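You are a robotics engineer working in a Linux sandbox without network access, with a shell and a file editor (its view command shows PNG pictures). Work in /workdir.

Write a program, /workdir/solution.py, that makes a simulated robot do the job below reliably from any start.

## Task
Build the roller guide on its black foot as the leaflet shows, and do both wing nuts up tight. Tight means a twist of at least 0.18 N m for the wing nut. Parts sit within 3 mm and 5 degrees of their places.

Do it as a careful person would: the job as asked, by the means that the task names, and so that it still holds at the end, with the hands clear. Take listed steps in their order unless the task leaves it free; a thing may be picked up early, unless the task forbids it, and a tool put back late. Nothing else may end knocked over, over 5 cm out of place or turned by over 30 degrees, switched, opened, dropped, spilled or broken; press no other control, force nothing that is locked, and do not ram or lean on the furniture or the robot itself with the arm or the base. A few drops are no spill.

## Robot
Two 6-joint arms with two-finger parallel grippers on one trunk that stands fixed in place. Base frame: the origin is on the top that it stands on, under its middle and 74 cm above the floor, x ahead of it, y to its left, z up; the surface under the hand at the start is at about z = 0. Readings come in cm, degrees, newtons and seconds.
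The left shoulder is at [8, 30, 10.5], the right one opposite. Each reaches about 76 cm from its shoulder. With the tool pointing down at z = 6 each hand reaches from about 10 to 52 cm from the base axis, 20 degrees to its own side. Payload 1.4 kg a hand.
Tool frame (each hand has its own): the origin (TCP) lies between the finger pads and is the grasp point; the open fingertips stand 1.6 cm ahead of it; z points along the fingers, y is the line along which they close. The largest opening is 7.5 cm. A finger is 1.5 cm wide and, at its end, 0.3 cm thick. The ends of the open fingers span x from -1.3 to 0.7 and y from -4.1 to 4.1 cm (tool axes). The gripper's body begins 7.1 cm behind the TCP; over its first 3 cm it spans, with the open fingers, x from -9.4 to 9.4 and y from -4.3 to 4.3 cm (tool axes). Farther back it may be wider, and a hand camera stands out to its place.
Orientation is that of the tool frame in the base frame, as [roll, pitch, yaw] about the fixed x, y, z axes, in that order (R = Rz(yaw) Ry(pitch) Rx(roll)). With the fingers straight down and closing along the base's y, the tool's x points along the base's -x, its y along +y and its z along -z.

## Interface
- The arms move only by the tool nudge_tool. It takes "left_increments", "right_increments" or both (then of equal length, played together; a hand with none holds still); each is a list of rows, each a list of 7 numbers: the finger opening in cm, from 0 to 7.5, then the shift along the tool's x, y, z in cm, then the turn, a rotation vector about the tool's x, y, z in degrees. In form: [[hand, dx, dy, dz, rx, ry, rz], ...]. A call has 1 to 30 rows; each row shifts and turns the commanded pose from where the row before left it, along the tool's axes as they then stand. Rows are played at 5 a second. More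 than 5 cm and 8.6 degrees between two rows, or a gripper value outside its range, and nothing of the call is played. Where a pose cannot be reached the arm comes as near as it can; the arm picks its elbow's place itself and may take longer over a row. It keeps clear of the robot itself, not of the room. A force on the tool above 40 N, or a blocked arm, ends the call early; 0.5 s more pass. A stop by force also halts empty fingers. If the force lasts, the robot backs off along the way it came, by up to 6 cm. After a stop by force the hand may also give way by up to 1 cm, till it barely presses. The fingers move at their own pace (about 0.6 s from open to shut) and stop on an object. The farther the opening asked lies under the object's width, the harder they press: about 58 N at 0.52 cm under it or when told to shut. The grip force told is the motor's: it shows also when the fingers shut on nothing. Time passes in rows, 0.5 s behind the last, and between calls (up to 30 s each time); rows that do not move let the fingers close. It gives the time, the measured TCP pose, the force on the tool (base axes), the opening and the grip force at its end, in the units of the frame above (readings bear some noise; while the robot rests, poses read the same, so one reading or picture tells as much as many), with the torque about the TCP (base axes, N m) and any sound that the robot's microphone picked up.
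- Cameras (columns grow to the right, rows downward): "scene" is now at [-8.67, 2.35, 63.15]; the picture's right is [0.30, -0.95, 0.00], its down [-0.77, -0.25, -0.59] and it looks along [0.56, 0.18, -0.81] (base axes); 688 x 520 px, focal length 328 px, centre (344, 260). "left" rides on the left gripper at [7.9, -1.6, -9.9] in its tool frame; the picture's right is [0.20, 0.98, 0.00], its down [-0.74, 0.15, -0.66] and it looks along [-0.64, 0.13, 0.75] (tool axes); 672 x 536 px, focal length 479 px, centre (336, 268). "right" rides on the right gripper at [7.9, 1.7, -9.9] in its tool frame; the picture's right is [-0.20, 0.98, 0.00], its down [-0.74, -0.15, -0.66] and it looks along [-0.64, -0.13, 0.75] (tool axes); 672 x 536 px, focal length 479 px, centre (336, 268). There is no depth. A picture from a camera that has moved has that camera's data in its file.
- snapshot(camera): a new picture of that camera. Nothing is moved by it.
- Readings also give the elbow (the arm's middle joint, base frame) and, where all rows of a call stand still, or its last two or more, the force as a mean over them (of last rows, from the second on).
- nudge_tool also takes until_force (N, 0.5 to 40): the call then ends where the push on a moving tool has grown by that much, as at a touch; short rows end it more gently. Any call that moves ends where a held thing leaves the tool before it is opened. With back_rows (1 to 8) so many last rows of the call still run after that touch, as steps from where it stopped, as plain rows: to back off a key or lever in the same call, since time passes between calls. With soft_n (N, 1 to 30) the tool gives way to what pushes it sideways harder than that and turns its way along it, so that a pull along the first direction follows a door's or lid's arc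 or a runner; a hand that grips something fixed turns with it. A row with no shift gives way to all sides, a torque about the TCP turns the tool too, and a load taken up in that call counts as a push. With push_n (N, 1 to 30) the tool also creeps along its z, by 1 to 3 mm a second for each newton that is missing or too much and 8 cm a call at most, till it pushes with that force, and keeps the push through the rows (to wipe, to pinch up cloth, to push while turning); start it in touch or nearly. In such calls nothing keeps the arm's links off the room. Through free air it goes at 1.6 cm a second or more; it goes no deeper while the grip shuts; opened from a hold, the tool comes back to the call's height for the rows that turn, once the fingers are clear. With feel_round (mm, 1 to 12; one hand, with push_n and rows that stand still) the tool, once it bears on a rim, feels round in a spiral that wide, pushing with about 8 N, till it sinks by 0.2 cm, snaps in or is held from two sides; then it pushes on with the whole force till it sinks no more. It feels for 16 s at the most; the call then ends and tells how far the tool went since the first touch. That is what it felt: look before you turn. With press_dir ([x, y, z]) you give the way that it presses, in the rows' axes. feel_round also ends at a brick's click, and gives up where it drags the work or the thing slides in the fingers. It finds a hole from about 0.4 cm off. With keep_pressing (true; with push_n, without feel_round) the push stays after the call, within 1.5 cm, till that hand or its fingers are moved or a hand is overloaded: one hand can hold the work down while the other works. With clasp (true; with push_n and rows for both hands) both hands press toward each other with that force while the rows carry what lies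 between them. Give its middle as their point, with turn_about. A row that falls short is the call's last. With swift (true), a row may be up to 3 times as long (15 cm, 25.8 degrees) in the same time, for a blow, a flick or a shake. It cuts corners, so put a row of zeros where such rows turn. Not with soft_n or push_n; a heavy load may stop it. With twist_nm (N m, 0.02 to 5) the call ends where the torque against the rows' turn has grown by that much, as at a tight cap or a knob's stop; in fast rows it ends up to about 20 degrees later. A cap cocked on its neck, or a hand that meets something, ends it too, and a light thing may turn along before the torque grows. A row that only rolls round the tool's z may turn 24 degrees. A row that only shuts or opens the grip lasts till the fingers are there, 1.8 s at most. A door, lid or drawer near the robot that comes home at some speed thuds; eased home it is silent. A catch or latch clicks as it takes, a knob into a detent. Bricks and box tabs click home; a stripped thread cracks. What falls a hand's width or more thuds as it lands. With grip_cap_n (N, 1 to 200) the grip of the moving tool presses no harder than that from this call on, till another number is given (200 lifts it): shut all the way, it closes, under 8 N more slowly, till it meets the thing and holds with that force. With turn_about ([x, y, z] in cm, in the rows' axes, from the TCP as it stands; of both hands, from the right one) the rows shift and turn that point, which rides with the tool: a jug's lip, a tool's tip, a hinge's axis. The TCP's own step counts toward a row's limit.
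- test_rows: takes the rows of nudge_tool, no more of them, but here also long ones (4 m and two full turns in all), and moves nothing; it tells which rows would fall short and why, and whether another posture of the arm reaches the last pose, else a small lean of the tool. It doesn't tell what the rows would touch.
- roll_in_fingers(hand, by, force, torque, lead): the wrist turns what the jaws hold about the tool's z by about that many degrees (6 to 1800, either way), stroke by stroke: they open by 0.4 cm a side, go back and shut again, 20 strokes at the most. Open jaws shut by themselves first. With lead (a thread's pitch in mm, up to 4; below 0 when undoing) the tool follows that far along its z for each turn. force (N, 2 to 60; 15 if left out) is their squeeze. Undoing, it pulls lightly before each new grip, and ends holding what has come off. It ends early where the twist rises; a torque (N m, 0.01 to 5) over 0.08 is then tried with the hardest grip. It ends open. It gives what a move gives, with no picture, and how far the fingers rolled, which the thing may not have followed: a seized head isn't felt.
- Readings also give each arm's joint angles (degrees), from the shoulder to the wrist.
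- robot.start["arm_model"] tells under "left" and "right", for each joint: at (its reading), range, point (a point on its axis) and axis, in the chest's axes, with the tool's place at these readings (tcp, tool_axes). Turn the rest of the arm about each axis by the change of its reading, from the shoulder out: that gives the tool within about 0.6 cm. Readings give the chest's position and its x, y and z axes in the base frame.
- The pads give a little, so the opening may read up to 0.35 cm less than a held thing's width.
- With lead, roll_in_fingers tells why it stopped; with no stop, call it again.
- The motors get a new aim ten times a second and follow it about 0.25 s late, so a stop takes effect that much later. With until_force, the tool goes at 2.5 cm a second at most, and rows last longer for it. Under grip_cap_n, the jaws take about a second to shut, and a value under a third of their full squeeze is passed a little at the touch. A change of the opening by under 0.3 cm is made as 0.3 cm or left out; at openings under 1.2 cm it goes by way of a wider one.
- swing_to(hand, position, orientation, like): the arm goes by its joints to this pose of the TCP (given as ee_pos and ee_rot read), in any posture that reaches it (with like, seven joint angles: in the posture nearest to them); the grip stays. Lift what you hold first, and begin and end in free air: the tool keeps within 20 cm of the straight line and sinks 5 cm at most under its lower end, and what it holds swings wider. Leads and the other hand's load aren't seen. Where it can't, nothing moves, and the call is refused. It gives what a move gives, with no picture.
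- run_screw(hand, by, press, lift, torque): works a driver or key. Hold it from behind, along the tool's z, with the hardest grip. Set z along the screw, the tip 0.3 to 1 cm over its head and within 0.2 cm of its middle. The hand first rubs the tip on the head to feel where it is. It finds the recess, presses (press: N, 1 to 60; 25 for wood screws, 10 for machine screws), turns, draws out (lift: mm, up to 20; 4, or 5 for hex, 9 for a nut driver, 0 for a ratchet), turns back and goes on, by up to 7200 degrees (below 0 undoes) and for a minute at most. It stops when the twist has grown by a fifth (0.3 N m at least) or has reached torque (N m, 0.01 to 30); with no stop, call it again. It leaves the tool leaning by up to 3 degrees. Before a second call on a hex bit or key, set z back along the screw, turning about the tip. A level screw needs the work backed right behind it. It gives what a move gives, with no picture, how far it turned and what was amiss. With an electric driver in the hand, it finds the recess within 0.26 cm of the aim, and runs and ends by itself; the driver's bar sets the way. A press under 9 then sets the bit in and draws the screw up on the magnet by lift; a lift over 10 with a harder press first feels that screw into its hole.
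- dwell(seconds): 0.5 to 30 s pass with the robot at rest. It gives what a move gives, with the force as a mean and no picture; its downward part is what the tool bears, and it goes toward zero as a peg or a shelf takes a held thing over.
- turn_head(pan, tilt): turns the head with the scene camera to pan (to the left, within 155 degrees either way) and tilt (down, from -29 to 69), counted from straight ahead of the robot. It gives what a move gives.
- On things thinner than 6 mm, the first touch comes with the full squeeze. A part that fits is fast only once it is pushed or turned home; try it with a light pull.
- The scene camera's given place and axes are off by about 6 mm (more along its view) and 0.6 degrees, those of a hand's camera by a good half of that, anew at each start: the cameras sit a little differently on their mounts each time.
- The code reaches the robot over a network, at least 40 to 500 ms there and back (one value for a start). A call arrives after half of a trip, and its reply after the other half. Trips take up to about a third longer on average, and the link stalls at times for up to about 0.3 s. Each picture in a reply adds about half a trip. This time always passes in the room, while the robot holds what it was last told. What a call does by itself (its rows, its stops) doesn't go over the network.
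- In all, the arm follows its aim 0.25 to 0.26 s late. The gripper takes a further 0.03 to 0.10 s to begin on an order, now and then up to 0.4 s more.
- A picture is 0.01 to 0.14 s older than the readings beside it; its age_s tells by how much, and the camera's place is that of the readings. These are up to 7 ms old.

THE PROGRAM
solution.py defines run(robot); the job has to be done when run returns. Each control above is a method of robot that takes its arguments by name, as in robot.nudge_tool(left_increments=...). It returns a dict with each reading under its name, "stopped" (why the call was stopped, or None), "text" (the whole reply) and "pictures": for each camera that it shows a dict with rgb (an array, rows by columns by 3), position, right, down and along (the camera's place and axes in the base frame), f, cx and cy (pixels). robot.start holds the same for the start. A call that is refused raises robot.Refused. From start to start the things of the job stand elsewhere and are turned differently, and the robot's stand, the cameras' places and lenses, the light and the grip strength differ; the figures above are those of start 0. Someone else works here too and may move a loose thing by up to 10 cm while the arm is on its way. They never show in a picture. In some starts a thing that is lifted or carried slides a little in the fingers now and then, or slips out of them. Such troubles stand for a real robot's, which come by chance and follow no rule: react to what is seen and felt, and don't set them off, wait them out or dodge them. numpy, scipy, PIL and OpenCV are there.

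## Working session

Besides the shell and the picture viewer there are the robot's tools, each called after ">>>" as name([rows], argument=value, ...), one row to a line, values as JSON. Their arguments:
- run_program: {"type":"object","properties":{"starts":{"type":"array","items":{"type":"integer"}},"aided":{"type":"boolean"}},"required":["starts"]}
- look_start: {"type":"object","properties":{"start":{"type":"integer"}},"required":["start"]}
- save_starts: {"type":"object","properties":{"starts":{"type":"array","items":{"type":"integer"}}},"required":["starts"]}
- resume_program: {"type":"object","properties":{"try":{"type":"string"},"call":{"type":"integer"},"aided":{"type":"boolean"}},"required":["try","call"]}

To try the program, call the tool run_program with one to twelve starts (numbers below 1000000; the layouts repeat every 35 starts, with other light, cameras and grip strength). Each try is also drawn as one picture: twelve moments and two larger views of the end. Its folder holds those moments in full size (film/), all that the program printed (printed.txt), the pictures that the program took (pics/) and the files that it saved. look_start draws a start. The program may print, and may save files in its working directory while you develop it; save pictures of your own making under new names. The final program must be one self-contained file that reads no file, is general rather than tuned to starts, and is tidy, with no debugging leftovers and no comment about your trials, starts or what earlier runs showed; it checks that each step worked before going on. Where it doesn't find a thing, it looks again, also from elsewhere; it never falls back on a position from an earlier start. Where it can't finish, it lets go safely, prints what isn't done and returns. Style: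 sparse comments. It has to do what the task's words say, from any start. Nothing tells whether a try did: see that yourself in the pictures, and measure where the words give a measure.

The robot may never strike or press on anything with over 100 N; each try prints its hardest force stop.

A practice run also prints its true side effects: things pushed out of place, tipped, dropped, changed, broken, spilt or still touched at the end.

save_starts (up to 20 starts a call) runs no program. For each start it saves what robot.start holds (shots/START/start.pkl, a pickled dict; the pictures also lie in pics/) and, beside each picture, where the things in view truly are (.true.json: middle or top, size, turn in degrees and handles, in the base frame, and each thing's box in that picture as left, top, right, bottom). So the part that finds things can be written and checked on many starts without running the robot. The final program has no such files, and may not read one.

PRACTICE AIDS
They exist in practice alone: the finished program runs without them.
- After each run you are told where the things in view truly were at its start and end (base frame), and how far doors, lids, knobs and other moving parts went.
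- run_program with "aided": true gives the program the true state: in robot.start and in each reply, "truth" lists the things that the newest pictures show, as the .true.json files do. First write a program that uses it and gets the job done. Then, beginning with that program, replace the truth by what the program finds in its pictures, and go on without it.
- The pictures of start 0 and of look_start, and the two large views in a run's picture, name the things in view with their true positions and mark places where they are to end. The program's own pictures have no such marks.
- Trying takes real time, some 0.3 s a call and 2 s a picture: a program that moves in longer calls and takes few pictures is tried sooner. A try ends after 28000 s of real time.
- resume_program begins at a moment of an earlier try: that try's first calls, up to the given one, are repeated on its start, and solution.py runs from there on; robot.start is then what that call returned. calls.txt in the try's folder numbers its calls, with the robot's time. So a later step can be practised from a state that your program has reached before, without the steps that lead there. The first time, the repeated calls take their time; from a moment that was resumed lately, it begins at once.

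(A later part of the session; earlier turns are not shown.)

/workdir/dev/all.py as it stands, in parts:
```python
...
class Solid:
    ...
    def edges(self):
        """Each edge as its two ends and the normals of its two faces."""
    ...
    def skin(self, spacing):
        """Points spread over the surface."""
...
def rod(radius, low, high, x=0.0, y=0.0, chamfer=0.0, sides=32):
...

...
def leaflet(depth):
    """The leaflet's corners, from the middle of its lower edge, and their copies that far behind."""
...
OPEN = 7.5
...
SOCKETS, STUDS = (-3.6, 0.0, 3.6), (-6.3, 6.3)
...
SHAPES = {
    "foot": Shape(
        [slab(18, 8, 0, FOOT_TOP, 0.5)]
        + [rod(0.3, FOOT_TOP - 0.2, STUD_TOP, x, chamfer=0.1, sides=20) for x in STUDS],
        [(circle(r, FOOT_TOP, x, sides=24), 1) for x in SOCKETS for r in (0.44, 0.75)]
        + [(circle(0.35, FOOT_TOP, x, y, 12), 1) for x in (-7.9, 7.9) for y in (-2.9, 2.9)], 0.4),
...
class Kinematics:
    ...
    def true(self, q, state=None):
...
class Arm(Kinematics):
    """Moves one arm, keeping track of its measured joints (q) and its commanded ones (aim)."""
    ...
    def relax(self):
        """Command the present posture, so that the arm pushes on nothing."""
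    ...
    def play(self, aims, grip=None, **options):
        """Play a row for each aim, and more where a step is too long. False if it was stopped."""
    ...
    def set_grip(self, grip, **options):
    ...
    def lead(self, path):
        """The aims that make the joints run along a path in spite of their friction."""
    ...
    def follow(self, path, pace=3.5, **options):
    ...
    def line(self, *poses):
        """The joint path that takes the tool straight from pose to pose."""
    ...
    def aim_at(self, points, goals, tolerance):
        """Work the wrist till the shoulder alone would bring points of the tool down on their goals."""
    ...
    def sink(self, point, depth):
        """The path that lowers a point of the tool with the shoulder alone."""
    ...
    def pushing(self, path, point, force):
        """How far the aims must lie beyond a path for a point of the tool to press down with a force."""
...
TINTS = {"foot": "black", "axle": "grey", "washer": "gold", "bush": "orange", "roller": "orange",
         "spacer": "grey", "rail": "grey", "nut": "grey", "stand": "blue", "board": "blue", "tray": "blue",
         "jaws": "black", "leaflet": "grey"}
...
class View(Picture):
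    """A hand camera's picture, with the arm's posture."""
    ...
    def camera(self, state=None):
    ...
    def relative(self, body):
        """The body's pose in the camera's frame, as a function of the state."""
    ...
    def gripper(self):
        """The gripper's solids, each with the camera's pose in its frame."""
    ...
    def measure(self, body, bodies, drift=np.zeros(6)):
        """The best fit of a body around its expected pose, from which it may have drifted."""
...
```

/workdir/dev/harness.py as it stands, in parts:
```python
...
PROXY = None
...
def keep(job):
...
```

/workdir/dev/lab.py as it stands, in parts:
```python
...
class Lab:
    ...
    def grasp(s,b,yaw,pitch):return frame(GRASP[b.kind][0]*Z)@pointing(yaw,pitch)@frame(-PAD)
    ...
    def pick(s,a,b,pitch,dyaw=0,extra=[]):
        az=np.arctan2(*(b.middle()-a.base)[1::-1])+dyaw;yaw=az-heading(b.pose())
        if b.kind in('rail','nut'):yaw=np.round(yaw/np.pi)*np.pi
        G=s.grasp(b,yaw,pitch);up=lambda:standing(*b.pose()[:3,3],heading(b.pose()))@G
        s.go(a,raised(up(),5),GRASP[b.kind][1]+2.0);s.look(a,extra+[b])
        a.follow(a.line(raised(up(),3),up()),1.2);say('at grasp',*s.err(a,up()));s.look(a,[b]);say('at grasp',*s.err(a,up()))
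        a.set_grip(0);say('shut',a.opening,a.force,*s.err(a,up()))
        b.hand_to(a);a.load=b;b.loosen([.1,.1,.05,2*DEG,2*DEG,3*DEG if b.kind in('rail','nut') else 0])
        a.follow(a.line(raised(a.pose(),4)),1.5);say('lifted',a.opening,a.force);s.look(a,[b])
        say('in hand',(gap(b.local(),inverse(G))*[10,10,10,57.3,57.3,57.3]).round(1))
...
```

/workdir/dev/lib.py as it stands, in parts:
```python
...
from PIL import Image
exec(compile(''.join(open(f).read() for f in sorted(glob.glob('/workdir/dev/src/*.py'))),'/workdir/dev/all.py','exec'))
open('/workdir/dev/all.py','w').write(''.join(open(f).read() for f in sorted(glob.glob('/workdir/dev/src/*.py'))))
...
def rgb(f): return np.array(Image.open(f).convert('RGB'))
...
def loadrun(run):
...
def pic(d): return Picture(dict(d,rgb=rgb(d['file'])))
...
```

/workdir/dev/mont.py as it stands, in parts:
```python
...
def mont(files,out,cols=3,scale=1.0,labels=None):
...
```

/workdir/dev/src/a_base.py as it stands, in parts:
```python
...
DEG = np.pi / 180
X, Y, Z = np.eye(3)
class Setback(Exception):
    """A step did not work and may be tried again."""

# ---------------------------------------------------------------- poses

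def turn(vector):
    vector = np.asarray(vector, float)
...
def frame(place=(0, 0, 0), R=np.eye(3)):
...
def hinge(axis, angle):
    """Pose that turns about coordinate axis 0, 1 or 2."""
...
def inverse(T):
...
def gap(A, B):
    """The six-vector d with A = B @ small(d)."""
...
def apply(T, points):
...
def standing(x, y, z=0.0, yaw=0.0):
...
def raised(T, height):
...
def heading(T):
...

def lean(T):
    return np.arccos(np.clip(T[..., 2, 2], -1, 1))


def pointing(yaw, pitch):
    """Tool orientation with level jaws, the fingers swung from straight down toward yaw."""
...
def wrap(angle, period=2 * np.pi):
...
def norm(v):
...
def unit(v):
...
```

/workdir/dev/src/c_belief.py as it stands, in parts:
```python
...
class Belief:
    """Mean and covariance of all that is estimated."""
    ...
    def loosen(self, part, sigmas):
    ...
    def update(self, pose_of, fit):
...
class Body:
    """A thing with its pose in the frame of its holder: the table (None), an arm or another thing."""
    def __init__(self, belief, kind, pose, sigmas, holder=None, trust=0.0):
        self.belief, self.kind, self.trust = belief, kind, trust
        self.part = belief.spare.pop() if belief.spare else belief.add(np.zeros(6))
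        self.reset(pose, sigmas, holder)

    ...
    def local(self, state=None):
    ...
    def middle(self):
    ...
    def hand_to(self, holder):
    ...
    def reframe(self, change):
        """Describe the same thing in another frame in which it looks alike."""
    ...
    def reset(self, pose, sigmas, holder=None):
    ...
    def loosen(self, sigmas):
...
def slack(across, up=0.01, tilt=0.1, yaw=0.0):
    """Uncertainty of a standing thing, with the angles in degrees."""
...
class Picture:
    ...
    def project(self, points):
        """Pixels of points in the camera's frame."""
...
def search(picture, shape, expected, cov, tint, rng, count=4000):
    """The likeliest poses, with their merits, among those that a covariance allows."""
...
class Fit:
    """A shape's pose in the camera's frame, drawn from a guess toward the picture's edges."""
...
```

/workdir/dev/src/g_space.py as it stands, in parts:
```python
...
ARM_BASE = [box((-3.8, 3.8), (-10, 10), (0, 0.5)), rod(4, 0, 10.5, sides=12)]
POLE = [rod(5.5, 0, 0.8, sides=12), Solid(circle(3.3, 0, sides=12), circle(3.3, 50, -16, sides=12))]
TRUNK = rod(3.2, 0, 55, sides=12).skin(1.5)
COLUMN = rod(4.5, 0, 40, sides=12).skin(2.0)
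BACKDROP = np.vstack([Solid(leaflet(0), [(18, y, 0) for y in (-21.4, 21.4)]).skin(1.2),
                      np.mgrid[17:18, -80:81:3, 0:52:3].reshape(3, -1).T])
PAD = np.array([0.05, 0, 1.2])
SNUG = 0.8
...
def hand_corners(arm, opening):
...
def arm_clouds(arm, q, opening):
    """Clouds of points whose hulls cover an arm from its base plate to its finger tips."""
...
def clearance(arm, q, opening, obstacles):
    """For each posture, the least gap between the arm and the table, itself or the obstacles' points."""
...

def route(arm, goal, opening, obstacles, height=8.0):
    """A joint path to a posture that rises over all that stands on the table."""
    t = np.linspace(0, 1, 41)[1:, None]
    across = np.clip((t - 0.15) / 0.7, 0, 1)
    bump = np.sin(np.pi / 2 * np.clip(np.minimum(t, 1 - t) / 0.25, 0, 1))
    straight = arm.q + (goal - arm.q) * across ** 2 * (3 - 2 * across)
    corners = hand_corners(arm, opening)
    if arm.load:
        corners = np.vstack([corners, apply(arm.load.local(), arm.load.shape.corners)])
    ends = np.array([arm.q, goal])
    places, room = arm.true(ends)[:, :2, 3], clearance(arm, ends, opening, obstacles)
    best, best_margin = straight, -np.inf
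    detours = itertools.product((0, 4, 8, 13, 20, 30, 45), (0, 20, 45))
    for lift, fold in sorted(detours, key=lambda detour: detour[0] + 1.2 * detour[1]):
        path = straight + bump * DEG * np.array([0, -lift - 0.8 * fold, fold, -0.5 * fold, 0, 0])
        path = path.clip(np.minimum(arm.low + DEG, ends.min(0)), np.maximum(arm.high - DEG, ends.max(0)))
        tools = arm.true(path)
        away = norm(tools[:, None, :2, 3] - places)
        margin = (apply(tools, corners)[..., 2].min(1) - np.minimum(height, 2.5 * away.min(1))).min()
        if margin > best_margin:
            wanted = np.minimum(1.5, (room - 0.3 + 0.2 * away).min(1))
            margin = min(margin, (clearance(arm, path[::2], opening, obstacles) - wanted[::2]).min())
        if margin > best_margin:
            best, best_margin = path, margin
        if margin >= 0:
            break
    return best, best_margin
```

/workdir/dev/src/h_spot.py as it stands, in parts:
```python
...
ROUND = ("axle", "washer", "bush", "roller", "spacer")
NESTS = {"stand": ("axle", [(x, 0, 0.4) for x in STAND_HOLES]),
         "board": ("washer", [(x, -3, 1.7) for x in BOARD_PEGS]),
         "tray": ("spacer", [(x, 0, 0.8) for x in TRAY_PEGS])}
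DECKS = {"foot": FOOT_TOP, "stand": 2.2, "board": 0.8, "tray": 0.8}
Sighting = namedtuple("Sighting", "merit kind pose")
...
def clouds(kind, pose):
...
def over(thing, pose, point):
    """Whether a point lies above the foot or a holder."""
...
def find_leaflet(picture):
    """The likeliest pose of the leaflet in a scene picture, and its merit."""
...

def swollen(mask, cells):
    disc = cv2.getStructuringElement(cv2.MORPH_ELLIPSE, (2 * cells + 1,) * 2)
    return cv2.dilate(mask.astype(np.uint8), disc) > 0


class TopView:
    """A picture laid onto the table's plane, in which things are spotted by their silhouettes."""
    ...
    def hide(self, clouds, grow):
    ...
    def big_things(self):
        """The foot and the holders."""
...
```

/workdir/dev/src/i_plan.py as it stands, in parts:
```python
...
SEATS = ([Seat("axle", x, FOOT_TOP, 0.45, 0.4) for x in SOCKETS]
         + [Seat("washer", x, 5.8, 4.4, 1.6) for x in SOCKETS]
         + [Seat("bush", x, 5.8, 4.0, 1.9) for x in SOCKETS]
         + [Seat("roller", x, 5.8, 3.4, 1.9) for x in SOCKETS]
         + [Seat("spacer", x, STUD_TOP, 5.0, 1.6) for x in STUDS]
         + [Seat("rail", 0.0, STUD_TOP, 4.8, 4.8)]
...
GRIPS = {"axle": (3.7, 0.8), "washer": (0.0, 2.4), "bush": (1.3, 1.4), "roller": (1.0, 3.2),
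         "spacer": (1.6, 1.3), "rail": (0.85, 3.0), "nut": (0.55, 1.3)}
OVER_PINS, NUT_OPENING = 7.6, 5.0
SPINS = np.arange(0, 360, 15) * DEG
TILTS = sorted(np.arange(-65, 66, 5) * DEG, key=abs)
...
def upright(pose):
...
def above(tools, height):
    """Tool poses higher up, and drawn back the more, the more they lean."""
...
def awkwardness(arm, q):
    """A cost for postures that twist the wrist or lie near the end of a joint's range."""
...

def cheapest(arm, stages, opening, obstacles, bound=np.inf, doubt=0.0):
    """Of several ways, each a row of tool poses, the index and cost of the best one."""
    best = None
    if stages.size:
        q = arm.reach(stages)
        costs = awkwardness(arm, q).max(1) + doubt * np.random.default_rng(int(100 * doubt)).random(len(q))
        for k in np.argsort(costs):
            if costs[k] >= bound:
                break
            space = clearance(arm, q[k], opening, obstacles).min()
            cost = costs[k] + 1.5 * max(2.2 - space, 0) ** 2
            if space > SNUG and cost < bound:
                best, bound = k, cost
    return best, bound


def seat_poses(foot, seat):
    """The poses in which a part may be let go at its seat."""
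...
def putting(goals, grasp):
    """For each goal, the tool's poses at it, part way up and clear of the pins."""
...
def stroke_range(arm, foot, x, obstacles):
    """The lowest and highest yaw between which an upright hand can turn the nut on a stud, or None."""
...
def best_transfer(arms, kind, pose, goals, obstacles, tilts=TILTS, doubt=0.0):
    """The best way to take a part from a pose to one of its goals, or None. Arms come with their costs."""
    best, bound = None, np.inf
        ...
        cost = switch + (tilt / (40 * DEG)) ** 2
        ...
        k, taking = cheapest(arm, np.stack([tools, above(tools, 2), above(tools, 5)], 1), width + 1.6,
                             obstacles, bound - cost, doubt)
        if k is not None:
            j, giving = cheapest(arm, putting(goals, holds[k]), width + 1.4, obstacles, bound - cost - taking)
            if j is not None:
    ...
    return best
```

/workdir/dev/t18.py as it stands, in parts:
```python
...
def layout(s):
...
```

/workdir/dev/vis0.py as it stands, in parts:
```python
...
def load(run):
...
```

View /workdir/v/a.png

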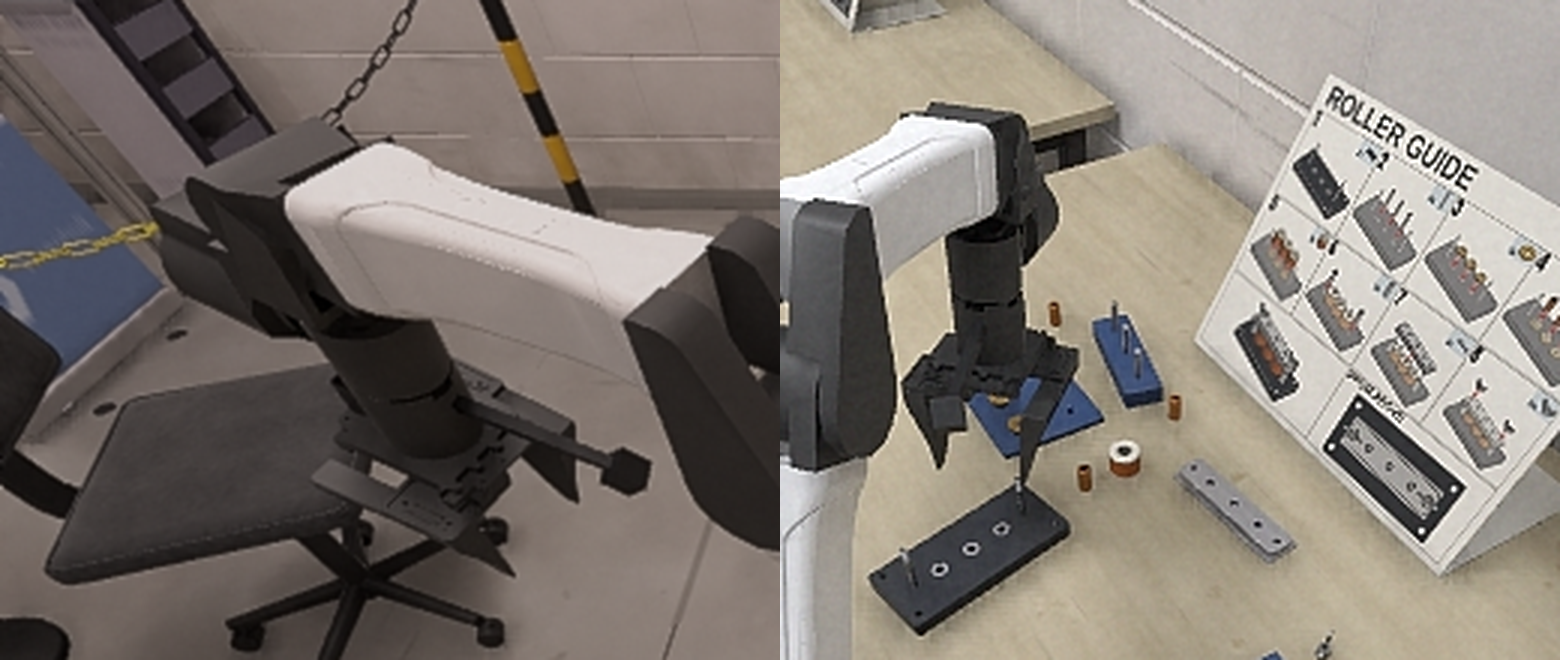

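```bash
cd /workdir
cat > dev/src/j_bench.py <<'E'
# ---------------------------------------------------------------- the bench

HIGH = np.array([0, -25, 65, 100, 0, 0]) * DEG
PARKED = np.array([115, 10, 60, 90, 0, 0]) * DEG
HEAD_SWEEPS = ([(45, 55), (0, 55), (-45, 55)], [(25, 48), (-20, 48), (70, 62), (-75, 66)])
SURE = 3.0
GOOD = {"nut": 0.5, "leaflet": 0.5}
NUDGE, SHOVE = slack(0.25, 0.01, 0.1, 2), slack(1.2, 0.01, 0.1, 8)
SLIDE = np.array([0.12, 0.12, 0.4, 6 * DEG, 6 * DEG, 2 * DEG])


def good(body, fit):
    return fit.score > GOOD.get(body.kind, 0.6)


def merged(sightings):
    """One sighting for each group that shows the same thing, with the merits added up."""
    groups = []
    for sighting in sorted(sightings, key=lambda s: -s.merit):
        reach = 5.0 if sighting.kind in DECKS else 2.4
        group = next((g for g in groups if TINTS[g[0].kind] == TINTS[sighting.kind]
                      and norm(centre(g[0]) - centre(sighting)) < reach), None)
        group.append(sighting) if group else groups.append([sighting])
    for group in groups:
        parties = ([s for s in group if s.kind == leader.kind and upright(s.pose) == upright(leader.pose)]
                   for leader in group)
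        party = max(parties, key=lambda members: sum(s.merit ** 3 for s in members))
        shift = np.mean([centre(s) for s in party], 0) - centre(party[0])
        yield Sighting(sum(s.merit for s in party), party[0].kind, frame(shift * (1, 1, 0)) @ party[0].pose)


def centre(sighting):
    return apply(sighting.pose, SHAPES[sighting.kind].middle[None])[0]


class Bench:
    """The things on the table as far as they are known, and the ways of looking at them."""

    def __init__(self, robot):
        self.robot, self.belief = robot, Belief()
        self.arms = [Arm(robot, name, self.belief) for name in ("left", "right")]
        self.bodies, self.built, self.calibrated = [], [], []
        self.foot = self.leaflet = None
        self.surveys = 0
        for arm in self.arms:
            jaws = Body(self.belief, "jaws", np.eye(4), slack(0.02, 0.02, 0.1, 0.1), arm)
            self.track(View(robot.start["pictures"][arm.name], arm, arm.opening), jaws)

    def add(self, kind, pose, sigmas, holder=None, trust=0.0):
        self.bodies.append(Body(self.belief, kind, pose, sigmas, holder, trust))
        return self.bodies[-1]

    def forget(self, body):
        for child in [other for other in self.bodies if other.holder is body]:
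            self.forget(child)
        if body in self.bodies:
            self.bodies.remove(body)
            self.belief.spare.append(body.part)

    def loose(self):
        """The holders and the parts that are neither built in nor held."""
        kept = [self.foot, self.leaflet] + self.built + [arm.load for arm in self.arms]
        return [body for body in self.bodies if body not in kept]

    def obstacles(self, mover, *ignored):
        points = [TRUNK] + [apply(body.pose(), BACKDROP if body is self.leaflet else body.shape.skin)
                            for body in self.bodies if body not in ignored and body.holder not in self.arms]
        return np.vstack(points + [(SOCKET if arm is mover else COLUMN) + arm.base * (1, 1, 0) for arm in self.arms])

    # ------------------------------------------------------------ moving

    def travel(self, arm, goal, grip=None):
        """Go to a posture, over the things on the table."""
        opening, obstacles = max(arm.opening, grip or 0), self.obstacles(arm)
        path, margin = route(arm, arm.q, goal, opening, obstacles)
        if margin < -0.3:
            ends = [np.r_[q[0], HIGH[1:]] for q in (arm.q, goal)]
            legs = [route(arm, a, b, opening, obstacles) for a, b in zip([arm.q] + ends, ends + [goal])]
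            if min(leg[1] for leg in legs) > margin:
                path, margin = np.vstack([leg[0] for leg in legs]), min(leg[1] for leg in legs)
        if margin < -0.3:
            say('route margin', margin)
        self.move(arm, path, 3.5, grip=grip)

    def move(self, arm, path, pace, **options):
        if not arm.follow(path, pace, **options):
            raise Setback(f"the {arm.name} arm was stopped: {arm.stopped}")

    def rise(self, arm, height, pace=1.5):
        """Lift the hand, drawing it back where it cannot go straight up."""
        start = arm.pose()
        for back in (0, 0.25, 0.6, 1.2):
            way = height * (Z - back * unit((start[:3, 3] - arm.base) * (1, 1, 0)))
            path = arm.line(raised(start, min(height, 2.0)), frame(way) @ start)
            if arm.room(path[-1]) > DEG:
                break
        self.move(arm, path.clip(arm.low + 0.5 * DEG, arm.high - 0.5 * DEG), pace)

    def park(self, arm):
        parked = PARKED * (np.sign(arm.base[1]), 1, 1, 1, 1, 1)
        if norm(arm.q - parked) > 10 * DEG:
            high = np.r_[arm.q[0], HIGH[1:]]
            rise = route(arm, arm.q, high, arm.opening, self.obstacles(arm))[0] if self.bodies else high
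            self.move(arm, np.vstack([rise, np.r_[parked[0], HIGH[1:]], parked]), 4.0)

    # ------------------------------------------------------------ the scene camera

    def survey(self):
        """Find everything anew, with the arms out of the way."""
        for arm in self.arms:
            self.park(arm)
        pictures = []
        for pan, tilt in HEAD_SWEEPS[self.surveys % 2]:
            self.robot.turn_head(pan=pan, tilt=tilt)
            pictures.append(Picture(self.robot.snapshot(camera="scene")["pictures"]["scene"]))
        self.surveys += 1
        if not self.leaflet:
            self.leaflet = self.add("leaflet", locate_leaflet(pictures), slack(1.2, 0.05, 0.5, 2))
        for body in self.loose():
            self.forget(body)
        found = list(merged(sum(map(self.scene_sightings, pictures), [])))
        for sighting in sorted(found, key=lambda s: (s.kind not in DECKS, -s.merit)):
            self.enter(sighting._replace(merit=sighting.merit / len(pictures)), 1.1)
        if not self.foot:
            raise Setback("the foot was not seen")
        say('survey', *['%s(%.0f,%.0f)%.1f' % (b.kind[:3], *b.middle()[:2], b.trust) for b in self.bodies])

    def scene_sightings(self, picture):
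        top = TopView(picture, picture.pose, (-25, -70), (88, 85))
        for arm in self.arms:
            top.hide(arm_clouds(arm, arm.q, arm.opening), 1.2)
        top.hide([solid.corners for solid in POLE], 1.5)
        top.hide([apply(self.leaflet.pose(), np.array(leaflet(18)))], 1.0)
        found = [s for s in top.big_things() if self.on_bench(s)]
        if self.built:
            foot = self.foot.pose()
            foot = next((nearest_twin(s.pose, foot) for s in found if s.kind == "foot"), foot)
            top.hide([cloud for body in self.built for cloud in clouds(body.kind, foot @ body.local())], 0.9)
        return found + [s for s in top.parts([s[1:] for s in found]) if self.on_bench(s)]

    def on_bench(self, sighting):
        place = centre(sighting)
        behind = apply(inverse(self.leaflet.pose()), place[None])[0, 0]
        return -68 < behind < 16 and min(norm(place - arm.base) for arm in self.arms) < 75

    def enter(self, sighting, error):
        """Take a sighting into the list of things."""
        trust, kind, pose = sighting
        if kind == "foot":
            if not self.foot:
                far_end_first = pose if pose[:2, 0] @ (self.arms[0].base - pose[:3, 3])[:2] > 0 else pose @ hinge(2, np.pi)
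                self.foot = self.add(kind, far_end_first, slack(error, yaw=4), trust=trust)
            elif not self.foot.trust or norm(centre(sighting) - self.foot.middle()) < 15:
                pose = nearest_twin(pose, self.foot.pose())
                if norm(gap(pose, self.foot.pose()) * (1, 1, 0, 0, 0, 12)) > 3.5:
                    self.foot.reset(pose, slack(1.6, yaw=6))
            return
        for holder in self.bodies:
            nested, nests = NESTS.get(holder.kind, (None, ()))
            for nest in nests if nested == kind and upright(pose) else ():
                if norm(pose[:3, 3] - apply(holder.pose(), np.array([nest]))[0]) < 2.2 and abs(pose[2, 3] - nest[2]) < 0.1:
                    for twin in [b for b in self.bodies if b.holder is holder and norm(b.local()[:3, 3] - nest) < 1]:
                        self.forget(twin)
                    self.add(kind, frame(nest), slack(0.1, 0.02, 1.0 if kind == "axle" else 0.2), holder, trust)
                    return
        yaw = 30 if kind == "nut" else 12 if not upright(pose) else 0 if kind in ROUND else 5
        body = self.add(kind, pose, slack(error, yaw=yaw), trust=trust)
        if kind in ("stand", "board") and not any(b.kind == NESTS[kind][0] for b in self.built[-1:] if False):
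            for nest in NESTS[kind][1]:
                self.enter(Sighting(0.01, NESTS[kind][0], body.pose() @ frame(nest)), error)

    # ------------------------------------------------------------ the hand cameras

    def look(self, arm):
        view = View(self.robot.snapshot(camera=arm.name)["pictures"][arm.name], arm, arm.opening)
        arm.q = view.q
        return view

    def track(self, view, body, *drifts, wary=False):
        """Learn from a body in a picture; if it fits badly, allow that it has drifted. Gives the fit."""
        fit, drifted = view.measure(body, self.bodies), None
        for drift in drifts:
            if wary or fit.score < 0.75:
                other = view.measure(body, self.bodies, drift)
                if other.score > max(fit.score + 0.07, 0.45) and other.length > 0.6 * fit.length:
                    fit, drifted = other, drift
        before = body.local()
        if fit.score > 0.45 and (body.trust >= SURE or good(body, fit)):
            if drifted is not None:
                body.loosen(drifted)
            self.belief.update(view.relative(body), fit)
            body.trust = SURE
        note(body, fit, before, drifted)
        return fit

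    def look_round(self, view, part, radius=13.0):
        """Make sure of the things that stand near a part; the large ones come first."""
        place = part.middle()
        near = [body for body in self.loose() + [self.foot, self.leaflet] if body is not part and (
            body is part.holder or norm(apply(body.pose(), body.shape.skin) - place).min() < radius)]
        for body in sorted(near, key=lambda body: (body is not part.holder, -body.shape.radius)):
            if body is part.holder or body.kind in DECKS or body.trust < SURE:
                self.track(view, body, *[NUDGE] * (body.kind in DECKS))

    def spot(self, view, place):
        """Enter the loose parts that a hand camera sees around a place."""
        top = TopView(view, view.camera(), place[:2] - 17, place[:2] + 17, view.gripper())
        decks = [(body.kind, body.pose()) for body in self.bodies if body.kind in DECKS]
        top.hide([apply(self.leaflet.pose(), np.array(leaflet(18)))], 1.0)
        top.hide([solid.corners + arm.base * (1, 1, 0) for arm in self.arms for solid in ARM_BASE] + [POLE[0].corners], 1.0)
        top.hide([cloud for body in self.built for cloud in clouds(body.kind, body.pose())], 0.3)
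        for sighting in filter(self.on_bench, top.parts(decks)):
            twins = [body for body in self.loose() if TINTS[body.kind] == TINTS[sighting.kind]
                     and norm(body.middle() - centre(sighting)) < 2.8]
            if all(twin.trust < SURE for twin in twins):
                for twin in twins:
                    self.forget(twin)
                say('spotted', sighting.kind, centre(sighting), sighting.merit)
                self.enter(sighting._replace(merit=1 + sighting.merit), 0.7)

    def viewpoints(self, arm, place, count):
        """Postures, unlike one another, from which the hand camera sees a place."""
        bearing = np.arctan2(*(place - arm.base)[1::-1])
        yaw, pitch, distance = np.array(list(itertools.product(
            (0, 45, -45, 80, -80), (10, 0, 25, 40, 55), (24, 20, 29)))).T
        sight = unit(arm.nominal_mount[:3, 2] + 0.3 * Z + 0.1 * X)
        q = arm.reach(frame(place) @ pointing(bearing + yaw * DEG, pitch * DEG)
                      @ frame(-arm.nominal_mount[:3, 3] - np.outer(distance, sight)))
        free = (arm.room(q) > 4 * DEG) & (apply(arm.true(q), hand_corners(arm, OPEN))[..., 2].min(1) > 8.5)
        free[free] = clearance(arm, q[free], OPEN, self.obstacles(arm)) > 3.0
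        q, costs, chosen = q[free], (pitch / 90 + (distance > 25) * 0.4)[free], []
        for _ in range(min(count, len(q))):
            apart = np.min([norm(q - other) for other in chosen], 0) if chosen else -awkwardness(arm, q)
            chosen.append(q[np.argmax(apart - costs - 9 * (apart == 0) * bool(chosen))])
        for _ in range(len(chosen)):
            yield chosen.pop(int(np.argmin(norm(np.array(chosen) - arm.q)) if _ else 0))

    def ready(self, arm, part):
        """Clear the way for an arm; at its first use, learn its errors by looking at a thing from all round."""
        for other in self.arms:
            if other is not arm:
                self.park(other)
        if arm not in self.calibrated:
            mark = self.foot if norm(self.foot.middle() - arm.base) < 56 else part
            seen = 0
            for q in self.viewpoints(arm, mark.middle() * (1, 1, 0.5), 7):
                self.travel(arm, q, OPEN)
                view = self.look(arm)
                seen += good(mark, self.track(view, mark, SHOVE))
            if seen < 3:
                raise Lost(f"the {mark.kind} is not where it was seen")
            self.calibrated.append(arm)


E
cat > dev/src/k_job.py <<'E'
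# ---------------------------------------------------------------- the job

ATTEMPTS = 9
OFFSETS = np.array([(0, 0), (0, 0), (0.14, 0), (-0.14, 0), (0, 0.14), (0, -0.14)])
PRESS, TWIST = 20.0, 0.55


class Job(Bench):
    def __init__(self, robot):
        super().__init__(robot)
        self.todo, self.loose_nuts = list(SEATS), []
        self.stale, self.doubt, self.ground = True, 0.0, None

    def build(self):
        while self.todo:
            seat = self.todo[0]
            self.persist(self.fill, seat)
            self.todo.pop(0)
            keep(self)
        for nut in self.built[-2:]:
            self.persist(self.screw, nut)
        self.stand_clear()

    def persist(self, step, *arguments):
        for attempt in range(ATTEMPTS):
            self.doubt = 0.6 * attempt
            try:
                if attempt:
                    self.recover()
                if self.stale:
                    self.survey()
                    self.stale = False
                return step(*arguments)
            except (Setback, self.robot.Refused) as setback:
                say('SETBACK', setback)
                self.stale |= isinstance(setback, Lost)
                last = setback
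        raise Setback(last)

    def recover(self):
        """Get the hands up out of whatever they were doing."""
        for arm in self.arms:
            if arm.load and not self.holds(arm):
                self.forget(arm.load)
                arm.load, self.stale = None, True
            if not arm.load and arm.grip == 0:
                arm.set_grip(arm.opening + 1.4)
            lowest = arm.pose()[2, 3] - (5.5 if arm.load else 1.6)
            if lowest < OVER_PINS - 1:
                self.rise(arm, min(OVER_PINS - lowest, 6.0))

    def holds(self, arm):
        return arm.opening > arm.load.width - 0.42

    def stand_clear(self):
        self.recover()
        for arm in self.arms:
            self.park(arm)

    # ------------------------------------------------------------ taking parts

    def fill(self, seat):
        for _ in range(4):
            holder = next((arm for arm in self.arms if arm.load), None)
            if holder:
                return self.insert(holder, seat)
            self.fetch(seat)
        raise Setback(f"the {seat.kind} could not be brought within reach")

    def candidate(self, kind):
        """The part to go for: a sure and near one, or failing that a thing of its colour."""
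        for wanted in (lambda body: body.kind == kind,
                       lambda body: TINTS[body.kind] == TINTS[kind] and body.trust < 1 and not body.holder):
            parts = list(filter(wanted, self.loose()))
            if parts:
                return min(parts, key=lambda body: norm(body.middle() - self.arms[0].base) / 100
                           - min(body.trust, 0.3) * 4 + body.failures)
        raise Lost(f"no {kind} was seen")

    def choices(self):
        """The arms, each with the cost of putting it to work."""
        return [(arm, 0.7 * (arm not in self.calibrated) + 0.8 * (abs(arm.q[0]) > 110 * DEG)) for arm in self.arms]

    def plan(self, part, seat):
        """How to take a part to its seat, or else to a free place from which that can be done."""
        obstacles, foot = {arm: self.obstacles(arm, part) for arm in self.arms}, self.foot.pose()
        arms, tilts = self.choices(), TILTS
        fitters = arms
        if seat.kind == "nut":
            fitters = [(arm, cost) for arm, cost in arms if stroke_range(arm, foot, seat.x, obstacles[arm])]
            tilts = [0.0]
        goals = seat_poses(foot, seat)
        direct = best_transfer(fitters, part.kind, part.pose(), goals, obstacles, tilts, self.doubt)
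        if direct or part.kind == "axle":
            return direct
        for spot in self.free_places(part, fitters):
            for yaw in (0,) if part.kind in ROUND else (0, 45 * DEG, -45 * DEG, 90 * DEG):
                pose = spot @ hinge(2, yaw)
                if best_transfer(fitters, part.kind, pose, goals, obstacles, tilts[:13]):
                    turns = SPINS if part.kind != "rail" else SPINS[::12]
                    relay = best_transfer(arms, part.kind, part.pose(), pose @ hinge(2, turns), obstacles, TILTS, self.doubt)
                    if relay:
                        return relay

    def free_places(self, part, fitters):
        """Some free places on the table, handy both from a part and for the arms that would fit it."""
        known = [body.middle() for body in self.bodies] + [arm.base for arm in self.arms]
        hull = ConvexHull(np.array(known)[:, :2]).equations
        places = np.mgrid[8:56:2.5, -40:50:2.5, 0:1].reshape(3, -1).T
        room = KDTree(self.obstacles(None, part) * (1, 1, 0)).query(places)[0] - part.shape.radius
        free = (room > 2.0) & ((places[:, :2] @ hull[:, :2].T + hull[:, 2]).max(1) < -2)
        taker = min(self.arms, key=lambda arm: norm(part.middle() - arm.base))
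        for arm, _ in fitters:
            reach = [norm((places - one.base)[:, :2]) for one in (arm, taker)]
            costs = (np.abs(reach[0] - 31) - 6).clip(0) + 0.7 * (reach[1] - 38).clip(0) + 1.5 * (6 - room).clip(0)
            costs = np.where(free, costs + 0.1 * norm(places - part.middle()), np.inf)
            for _ in range(4):
                k = costs.argmin()
                if costs[k] < np.inf:
                    yield standing(*places[k], np.arctan2(*(places[k] - arm.base)[1::-1]))
                    costs[norm(places - places[k]) < 6] = np.inf

    def fetch(self, seat):
        part = self.candidate(seat.kind)
        part.failures += 1
        transfer = self.plan(part, seat) if part.kind == seat.kind else None
        say('plan', part.kind, part.middle(), *show(transfer))
        for _ in range(4):
            arm = transfer.arm if transfer else min(self.arms, key=lambda arm: norm(part.middle() - arm.base))
            self.ready(arm, part)
            if transfer:
                self.travel(arm, arm.reach(above(part.pose() @ transfer.flip @ transfer.grasp, 5)), transfer.width + 1.6)
            else:
                for q in self.viewpoints(arm, part.middle(), 1):
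                    self.travel(arm, q, OPEN)
            part = self.inspect(arm, part, seat.kind)
            transfer = self.plan(part, seat)
            say('replan', *show(transfer))
            if not transfer:
                raise Setback(f"no way to take the {part.kind}")
            step = gap(above(part.pose() @ transfer.flip @ transfer.grasp, 5), arm.pose())
            if transfer.arm is arm and norm(step[:3]) < 2.5 and norm(step[3:]) < 20 * DEG:
                break
        else:
            raise Setback(f"the {part.kind} could not be approached")
        part.reframe(transfer.flip)
        self.pick(arm, part, transfer)
        if transfer.goal[2, 3] < 0.1:
            self.set_down(arm, transfer.goal)

    def inspect(self, arm, part, kind):
        """Make sure of a part under the hand, or find one of the wanted kind nearby."""
        view, place = self.look(arm), part.middle()
        self.look_round(view, part)
        if good(part, self.track(view, part, NUDGE if part.holder else SHOVE)) and part.kind == kind:
            return part
        if part.holder and part.holder.trust < SURE:
            raise Lost(f"the {part.holder.kind} is not where it was seen")
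        if part.kind == kind or part.trust < SURE:
            self.forget(part)
        self.spot(view, place)
        for other in sorted(self.loose(), key=lambda body: norm(body.middle() - place)):
            if other.kind == kind and 1 <= other.trust < SURE and good(other, self.track(view, other)):
                return other
        raise Setback(f"no {kind} where one was expected")

    def pick(self, arm, part, transfer):
        def tool():
            return part.pose() @ transfer.grasp

        self.move(arm, arm.line(above(tool(), 2.5), tool()), 1.2, grip=transfer.width + 1.6)
        for _ in range(2):
            if self.track(self.look(arm), part, NUDGE, SHOVE).score < 0.35:
                self.forget(part)
                raise Setback(f"the {part.kind} is not between the fingers")
            miss = gap(arm.pose(), tool())[:3]
            say('at grasp', miss * 10)
            if norm(miss) < 0.25:
                break
            self.move(arm, arm.line(raised(tool(), 1.0 + norm(miss)), tool()), 0.8)
        arm.set_grip(0)
        say('shut', arm.opening, arm.force)
        if abs(arm.opening - transfer.width + 0.1) > 0.35:
            self.forget(part)
            raise Lost(f"the fingers did not close on the {part.kind}")
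        height = 2.6 + max(transfer.clear - part.pose()[2, 3], 0) if False else 4.0
        part.hand_to(arm)
        arm.load, part.width = part, transfer.width
        pinched = apply(part.local() @ transfer.grasp, PAD[None])[0]
        part.origin = frame(-pinched[1] * Y) @ part.origin
        part.loosen([0.1, 0.1, 0.05, 2 * DEG, 2 * DEG, 0 if part.kind in ROUND else 3 * DEG])
        self.rise(arm, height)
        self.check_load(arm, self.look(arm))
        say('in hand', gap(part.local(), inverse(transfer.grasp)) * [10, 10, 10, 57.3, 57.3, 57.3])

    def check_load(self, arm, view):
        if not self.holds(arm):
            raise Lost(f"the {arm.load.kind} slipped out")
        if self.track(view, arm.load, SLIDE, wary=True).score < 0.5:
            self.track(view, arm.load, 3 * SLIDE)

    def let_go(self, arm, pose, sigmas, holder=None):
        part, arm.load = arm.load, None
        arm.set_grip(part.width + 1.4)
        part.reset(pose, sigmas, holder)
        return part

    def set_down(self, arm, goal):
        part = arm.load
        self.travel(arm, arm.reach(raised(goal, 4) @ inverse(part.local())))
        view = self.look(arm)
        self.check_load(arm, view)
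        self.look_round(view, part)
        self.move(arm, arm.line(*(raised(goal, z) @ inverse(part.local()) for z in (1.0, -0.2))), 0.6)
        say('set down', part.pose()[:3, 3], arm.force)
        self.let_go(arm, standing(*part.pose()[:2, 3], 0, heading(goal)), slack(0.3, yaw=0 if part.kind in ROUND else 6))
        part.failures = -1
        self.rise(arm, 4)

    # ------------------------------------------------------------ fitting parts

    def check_foot(self, view):
        self.foot.loosen(slack(0.02, 0, 0, 0.1))
        fit = self.track(view, self.foot, NUDGE, SHOVE)
        if fit.score < 0.45:
            raise Lost("the foot is not where it was")

    def pins(self, seat):
        """The axles that a seat's part must go over."""
        return [body for body in self.built if body.kind == "axle" and seat.kind != "axle"
                and abs(body.local()[0, 3] - seat.x) < 1 and seat.kind != "rail"]

    def seat_pose(self, seat, spin, height):
        """The pose of a part on its way to its seat, in line with the top of the axle if there is one."""
        x, y = next((apply(pin.local(), 5.2 * Z[None])[0, :2] for pin in self.pins(seat)), (seat.x, 0))
        return self.foot.pose() @ standing(x, y, height, spin)

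    def insert(self, arm, seat):
        part, foot, obstacles = arm.load, self.foot.pose(), self.obstacles(arm)
        goals = seat_poses(foot, seat)
        if seat.kind == "nut":
            span = stroke_range(arm, foot, seat.x, obstacles)
            if not span:
                raise Setback("the nut cannot be turned there")
            spin = span[0] + np.pi - tool_yaw(inverse(part.local())) - heading(foot)
        else:
            k, _ = cheapest(arm, putting(goals, inverse(part.local())), part.width + 1.4, obstacles, doubt=self.doubt,
                            least=0.4)
            if k is None:
                raise Setback(f"no way to bring the {part.kind} to its seat")
            spin = heading(inverse(foot) @ goals[k])

        def tool(height):
            return self.seat_pose(seat, spin, height) @ inverse(part.local())

        def check():
            view = self.look(arm)
            self.check_load(arm, view)
            self.check_foot(view)
            for pin in self.pins(seat):
                self.track(view, pin)
            say('   miss', self.miss(part, seat))

        def bottom():
            return (inverse(self.foot.pose()) @ part.pose())[2, 3]

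        for pin in self.pins(seat):
            pin.loosen(slack(0.01, 0, 0.8))
        self.travel(arm, arm.reach(tool(max(seat.top + 1.8, OVER_PINS))))
        check()
        holes = np.array([(x, 0, 0) for x in (STUDS if seat.kind == "rail" else (0,))])
        for offset in OFFSETS:
            self.move(arm, arm.line(tool(seat.top + 1.0), tool(seat.top + 0.35)), 1.0)
            check()
            shift = np.r_[offset, 0] @ turn(-tool_yaw(arm.pose()) * Z)
            say('aim', arm.aim_at(apply(part.local(), holes), apply(self.seat_pose(seat, spin, seat.top), holes) + shift, 0.06))
            depth = min(0.75, seat.top - seat.release)
            self.move(arm, arm.sink(part.local()[:3, 3], bottom() - seat.top + depth), 0.2)
            say('sunk', self.miss(part, seat), arm.force)
            if seat.kind == "nut":
                break
            if bottom() < seat.top - 0.3:
                self.move(arm, arm.line(tool(seat.release)), 0.3)
                check()
                if bottom() < seat.release + 0.35:
                    break
        else:
            raise Setback(f"the {part.kind} did not go on")
        if seat.kind == "nut":
            return self.start_nut(arm, seat, span)
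        self.let_go(arm, inverse(self.foot.pose()) @ self.seat_pose(seat, spin, seat.rest),
                    slack(0.06, 0.03, 1.2 if seat.kind == "axle" else 0.5, 0.5 * (seat.kind == "rail")), self.foot)
        self.built.append(part)
        self.rise(arm, 4)
        self.confirm(arm, part)

    def confirm(self, arm, part):
        """See that a part has come to rest at its seat."""
        others = self.viewpoints(arm, part.middle(), 2)
        while True:
            view = self.look(arm)
            self.check_foot(view)
            fit = self.track(view, part)
            truly(self, part)
            if fit.score > 0.5:
                return
            q = next(others, None)
            if q is None:
                self.built.remove(part)
                self.forget(part)
                raise Lost(f"the {part.kind} is not at its seat")
            self.travel(arm, q, OPEN)

    # ------------------------------------------------------------ wing nuts

    def turning(self, arm, x, height, yaws):
        """The postures that hold a nut at a height on a stud, with the hand at some yaws."""
        place = apply(self.foot.pose(), np.array([(x, 0, height + GRIPS["nut"][0])]))[0]
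        return arm.reach(frame(place) @ pointing(yaws, 0) @ frame(-PAD))

    def start_nut(self, arm, seat, span):
        """Give a nut that has been set on its stud its first half turn, and run it down."""
        nut = arm.load
        held = nut.local()
        angles = np.linspace(0, np.pi, 27)[1:]
        spin = heading(inverse(self.foot.pose()) @ nut.pose())
        path = arm.reach(self.foot.pose() @ standing(seat.x, 0, 6.25) @ hinge(2, spin - angles) @ inverse(held))
        arm.play(arm.lead(path))
        self.let_go(arm, standing(seat.x, 0, 6.45, heading(inverse(self.foot.pose()) @ nut.pose())),
                    slack(0.03, 0.12, 1.0, 8), self.foot)
        self.built.append(nut)
        self.screw(nut, arm)

    def screw(self, nut, arm=None):
        """Turn a nut down half a turn at a time, the last turns gently, till it is tight."""
        x = nut.local()[0, 3].round(1)
        x = min(STUDS, key=lambda stud: abs(stud - x))
        spans = {one: stroke_range(one, self.foot.pose(), x, self.obstacles(one, nut)) for one in self.arms}
        fresh = arm is None
        arm = arm or min((choice for choice in self.choices() if spans[choice[0]]), key=lambda choice: choice[1])[0]
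        low, high = spans[arm]
        for stroke in range(24):
            def start():
                return min(low + 25 * DEG + (heading(nut.pose()) - low - 25 * DEG) % np.pi, high)

            height = max(nut.local()[2, 3], 6.0) + 0.15
            if fresh:
                self.ready(arm, nut)
                self.travel(arm, self.turning(arm, x, height + 2.0, start()), NUT_OPENING)
                self.check_foot(self.look(arm))
                fresh = False
            yaws = np.linspace(low + wrap(tool_yaw(arm.pose()) - low - 100 * DEG) + 100 * DEG, start(), 20)
            arm.set_grip(NUT_OPENING) if arm.grip != NUT_OPENING else None
            self.move(arm, self.turning(arm, x, height + 0.5, yaws), 3.0)
            view = self.look(arm)
            self.check_foot(view)
            fit = self.track(view, nut, slack(0.02, 0.15, 1, 20))
            truly(self, nut)
            self.move(arm, self.turning(arm, x, height, np.array([start()])), 0.4)
            arm.set_grip(0)
            say('stroke', stroke, 'z', nut.local()[2, 3], 'from', (start() - low) / DEG, 'w', arm.opening, 'tool z', arm.pose()[2, 3] - self.foot.pose()[2, 3])
            if arm.opening < 0.8:
                self.built.remove(nut)
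                self.forget(nut)
                raise Lost("the nut is not on its stud")
            before = tool_yaw(arm.pose())
            gentle = nut.turned > 8.5 * np.pi or nut.local()[2, 3] < 6.12
            tight = self.wind(arm, nut, x, height, start(), low, gentle)
            angle = (before - tool_yaw(arm.pose()) + 0.5) % (2 * np.pi) - 0.5
            nut.turned += angle
            nut.origin = nut.origin @ standing(0, 0, -0.05 * angle / np.pi * (not tight), -angle)
            nut.loosen(slack(0.005, 0.01, 0.1, 5))
            self.foot.loosen(slack(0.08, 0, 0, 0.8))
            arm.relax() if gentle else None
            arm.set_grip(NUT_OPENING)
            if tight:
                self.rise(arm, 2.5)
                view = self.look(arm)
                self.check_foot(view)
                self.track(view, nut, slack(0.02, 0.15, 1, 20))
                truly(self, nut)
                return
        raise Setback("the nut does not get tight")

    def wind(self, arm, nut, x, height, start, end, gentle):
        """One stroke. A gentle one presses the foot down and goes by steps. True if the nut got tight."""
        if not gentle:
            yaws = np.linspace(start, end, int((start - end) / (7 * DEG)) + 2)[1:]
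            arm.play(arm.lead(self.turning(arm, x, height - 0.1, yaws)))
            say('   wound', arm.force, arm.torque)
            return False
        steps = np.linspace(start, end, int((start - end) / (16 * DEG)) + 2)
        log = []
        for a, b in zip(np.r_[start, steps], steps):
            path = self.turning(arm, x, height, np.linspace(a, b, 4))
            if not arm.play(path + arm.pushing(path, PAD, PRESS)):
                raise Setback(f"the {arm.name} arm was stopped: {arm.stopped}")
            log.append('%.2f/%.0f' % (arm.torque[2], (arm.aim - arm.q)[5] / DEG))
            if arm.torque[2] > 0.35:
                before = heading(self.foot.pose())
                self.track(self.look(arm), self.foot, NUDGE, SHOVE, wary=True)
                log.append('(%.1f)' % (wrap(before - heading(self.foot.pose())) / DEG))
                if arm.torque[2] > TWIST or wrap(before - heading(self.foot.pose())) > 3 * DEG:
                    say('   tight', *log, arm.force)
                    return True
        say('   gentle', *log, arm.force)
        return False


def run(robot):
    job = Job(robot)
    try:
        job.build()
    except Setback as setback:
        print("Not finished:", setback, "- still to do:", [seat.kind for seat in job.todo])
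E
cat > dev/debug.py <<'E'
def note(body, fit, before, drifted):
    d = gap(body.local(), before)
    say('   see', '%s %.2f/%d/%.1f' % (body.kind, fit.score, fit.length, fit.surprise), np.r_[d[:3] * 10, d[3:] / DEG].round(1), 'DRIFT %.2f' % drifted[0] if drifted is not None else '')
def show(t):
    return ['none'] if not t else [t.arm.name, 'cost %.1f tilt %.0f' % (t.cost, np.arccos(-t.grasp[2, 2]) / DEG), 'goal', t.goal[:3, 3]]
NAMES = {'guide foot': 'foot', 'steel axle': 'axle', 'thrust washer': 'washer', 'bronze bush': 'bush', 'guide roller': 'roller', 'spacer': 'spacer', 'top rail': 'rail', 'wing nut': 'nut'}
def truly(job, part):
    T = PROXY.truth or []
    f = [t for t in T if t['name'] == 'guide foot']
    if f:
        F = standing(*f[0]['centre'][:2], 0, f[0]['yaw'] * DEG); F = nearest_twin(F, job.foot.pose())
        c = [(apply(inverse(F), np.array([t['centre']]))[0], t) for t in T if NAMES.get(t['name']) == part.kind]
        c = [(p, t) for p, t in c if norm(p[:2] - part.local()[:2, 3]) < 2.5]
        say('TRUE', part.kind, *['%s tilt %s yaw %s' % (p.round(2), t['tilt'], t['yaw']) for p, t in c], 'foot', f[0]['centre'][:2], f[0]['yaw'])
def _miss(job, b, seat):
    P = inverse(job.seat_pose(seat, 0, 0)) @ b.pose(); return np.r_[P[:3, 3] * 10, P[:2, 2] / DEG].round(1)
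Job.miss = _miss
E
python - <<'E'
def sub(f,a,b):
    s=open('dev/src/'+f).read();assert s.count(a)>=1,(f,a);open('dev/src/'+f,'w').write(s.replace(a,b,1))
sub('a_base.py','''

# ---------------------------------------------------------------- poses''','''

class Lost(Setback):
    """A thing is not where it was thought to be."""


# ---------------------------------------------------------------- poses''')
sub('a_base.py','''def lean(T):''','''def tool_yaw(T):
    """The yaw of a tool with level jaws, as pointing takes it."""
    return np.arctan2(-T[..., 0, 1], T[..., 1, 1])


def nearest_twin(T, like):
    """Of a pose and the one turned by half a turn, the one more like another."""
    return T if T[:3, 0] @ like[:3, 0] > 0 else T @ hinge(2, np.pi)


def lean(T):''')
sub('c_belief.py','''        self.part = belief.spare''','''        self.failures, self.width, self.turned = 0, None, 0.0
        self.part = belief.spare''')
sub('g_space.py','''COLUMN = rod(4.5, 0, 40, sides=12).skin(2.0)''','''SOCKET = np.vstack([solid.skin(1.0) for solid in ARM_BASE])
COLUMN = np.vstack([SOCKET, rod(4.5, 10, 40, sides=12).skin(2.0)])''')
sub('g_space.py','def route(arm, goal,','def route(arm, start, goal,')
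sub('g_space.py','straight = arm.q + (goal - arm.q) *','straight = start + (goal - start) *')
sub('g_space.py','np.array([arm.q, goal])','np.array([start, goal])')
sub('h_spot.py','''def swollen(''','''def locate_leaflet(pictures):
    """The leaflet's pose from the picture that shows it best, drawn to its edges."""
    (_, pose), picture = max(((find_leaflet(picture), picture) for picture in pictures), key=lambda entry: entry[0][0])
    shape, cov = SHAPES["leaflet"], np.diag(slack(2.5, 0.3, 1.0, 4) ** 2)
    expected = inverse(picture.pose) @ pose
    guesses = search(picture, shape, expected, cov, np.ones(picture.size[::-1], np.float32), np.random.default_rng(0))
    fit = max((Fit(picture, shape, expected, cov, [], guess) for _, guess in guesses + [(0, expected)]),
              key=lambda fit: fit.score)
    pose = picture.pose @ fit.pose if fit.score > 0.5 else pose
    return standing(*pose[:2, 3], 0, heading(pose))


def swollen(''')
sub('i_plan.py','bound=np.inf, doubt=0.0):','bound=np.inf, doubt=0.0, least=SNUG):')
sub('i_plan.py','if space > SNUG and','if space > least and')
sub('i_plan.py','''                             obstacles, bound - cost, doubt)''','''                             obstacles[arm], bound - cost, doubt)''')
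sub('i_plan.py','width + 1.4, obstacles, bound','width + 1.4, obstacles[arm], bound')
sub('j_bench.py',''' and not any(b.kind == NESTS[kind][0] for b in self.built[-1:] if False):''',''':''')
sub('k_job.py','''        height = 2.6 + max(transfer.clear - part.pose()[2, 3], 0) if False else 4.0
''','')
sub('k_job.py','self.rise(arm, height)\n        self.check_load','self.rise(arm, 4)\n        self.check_load')
E
cat > dev/t22.py <<'E'
from lib import *
exec(open('dev/debug.py').read())
def say(*a):print(*a)
class Fake:
    Refused=KeyError
    def __init__(s,run):
        s.L,s.P=loadrun(run);s.start=s.L[0];s.k=0
    def turn_head(s,**k):pass
    def snapshot(s,camera):
        d=s.P[s.k];s.k+=1;return {'pictures':{camera:dict(d,rgb=rgb(d['file']))}}
if __name__=='__main__':
  ims=[]
  for run in sys.argv[1:]:
    R=Fake(run);J=Job(R)
    for a in J.arms:a.note(R.P[0]['rd'])
    import time;t=time.time();J.survey();print(time.time()-t)
    p=pic(R.P[1]);im=cv2.resize(p.rgb.astype(np.uint8),None,fx=2,fy=2,interpolation=cv2.INTER_CUBIC)
    for b in J.bodies:
        for c in clouds(b.kind,b.pose()):cv2.polylines(im,[cv2.convexHull((2*p.project(apply(inverse(p.pose),c))+.5).round().astype(np.int32))],True,(255,0,0),1)
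    ims.append(im[100:900,100:1250])
  mont(ims,'v/a.png',2,.8)
E
python dev/t22.py runs/018_*
```

```text
Traceback (most recent call last):
  File "/workdir/dev/t22.py", line 14, in <module>
    R=Fake(run);J=Job(R)
                  ~~~^^^
  File "/workdir/dev/all.py", line 1571, in __init__
    super().__init__(robot)
    ~~~~~~~~~~~~~~~~^^^^^^^
  File "/workdir/dev/all.py", line 1354, in __init__
    self.track(View(robot.start["pictures"][arm.name], arm, arm.opening), jaws)
    ~~~~~~~~~~^^^^^^^^^^^^^^^^^^^^^^^^^^^^^^^^^^^^^^^^^^^^^^^^^^^^^^^^^^^^^^^^^
  File "/workdir/dev/all.py", line 1500, in track
    note(body, fit, before, drifted)
    ^^^^
NameError: name 'note' is not defined. Did you mean: 'None'?
```

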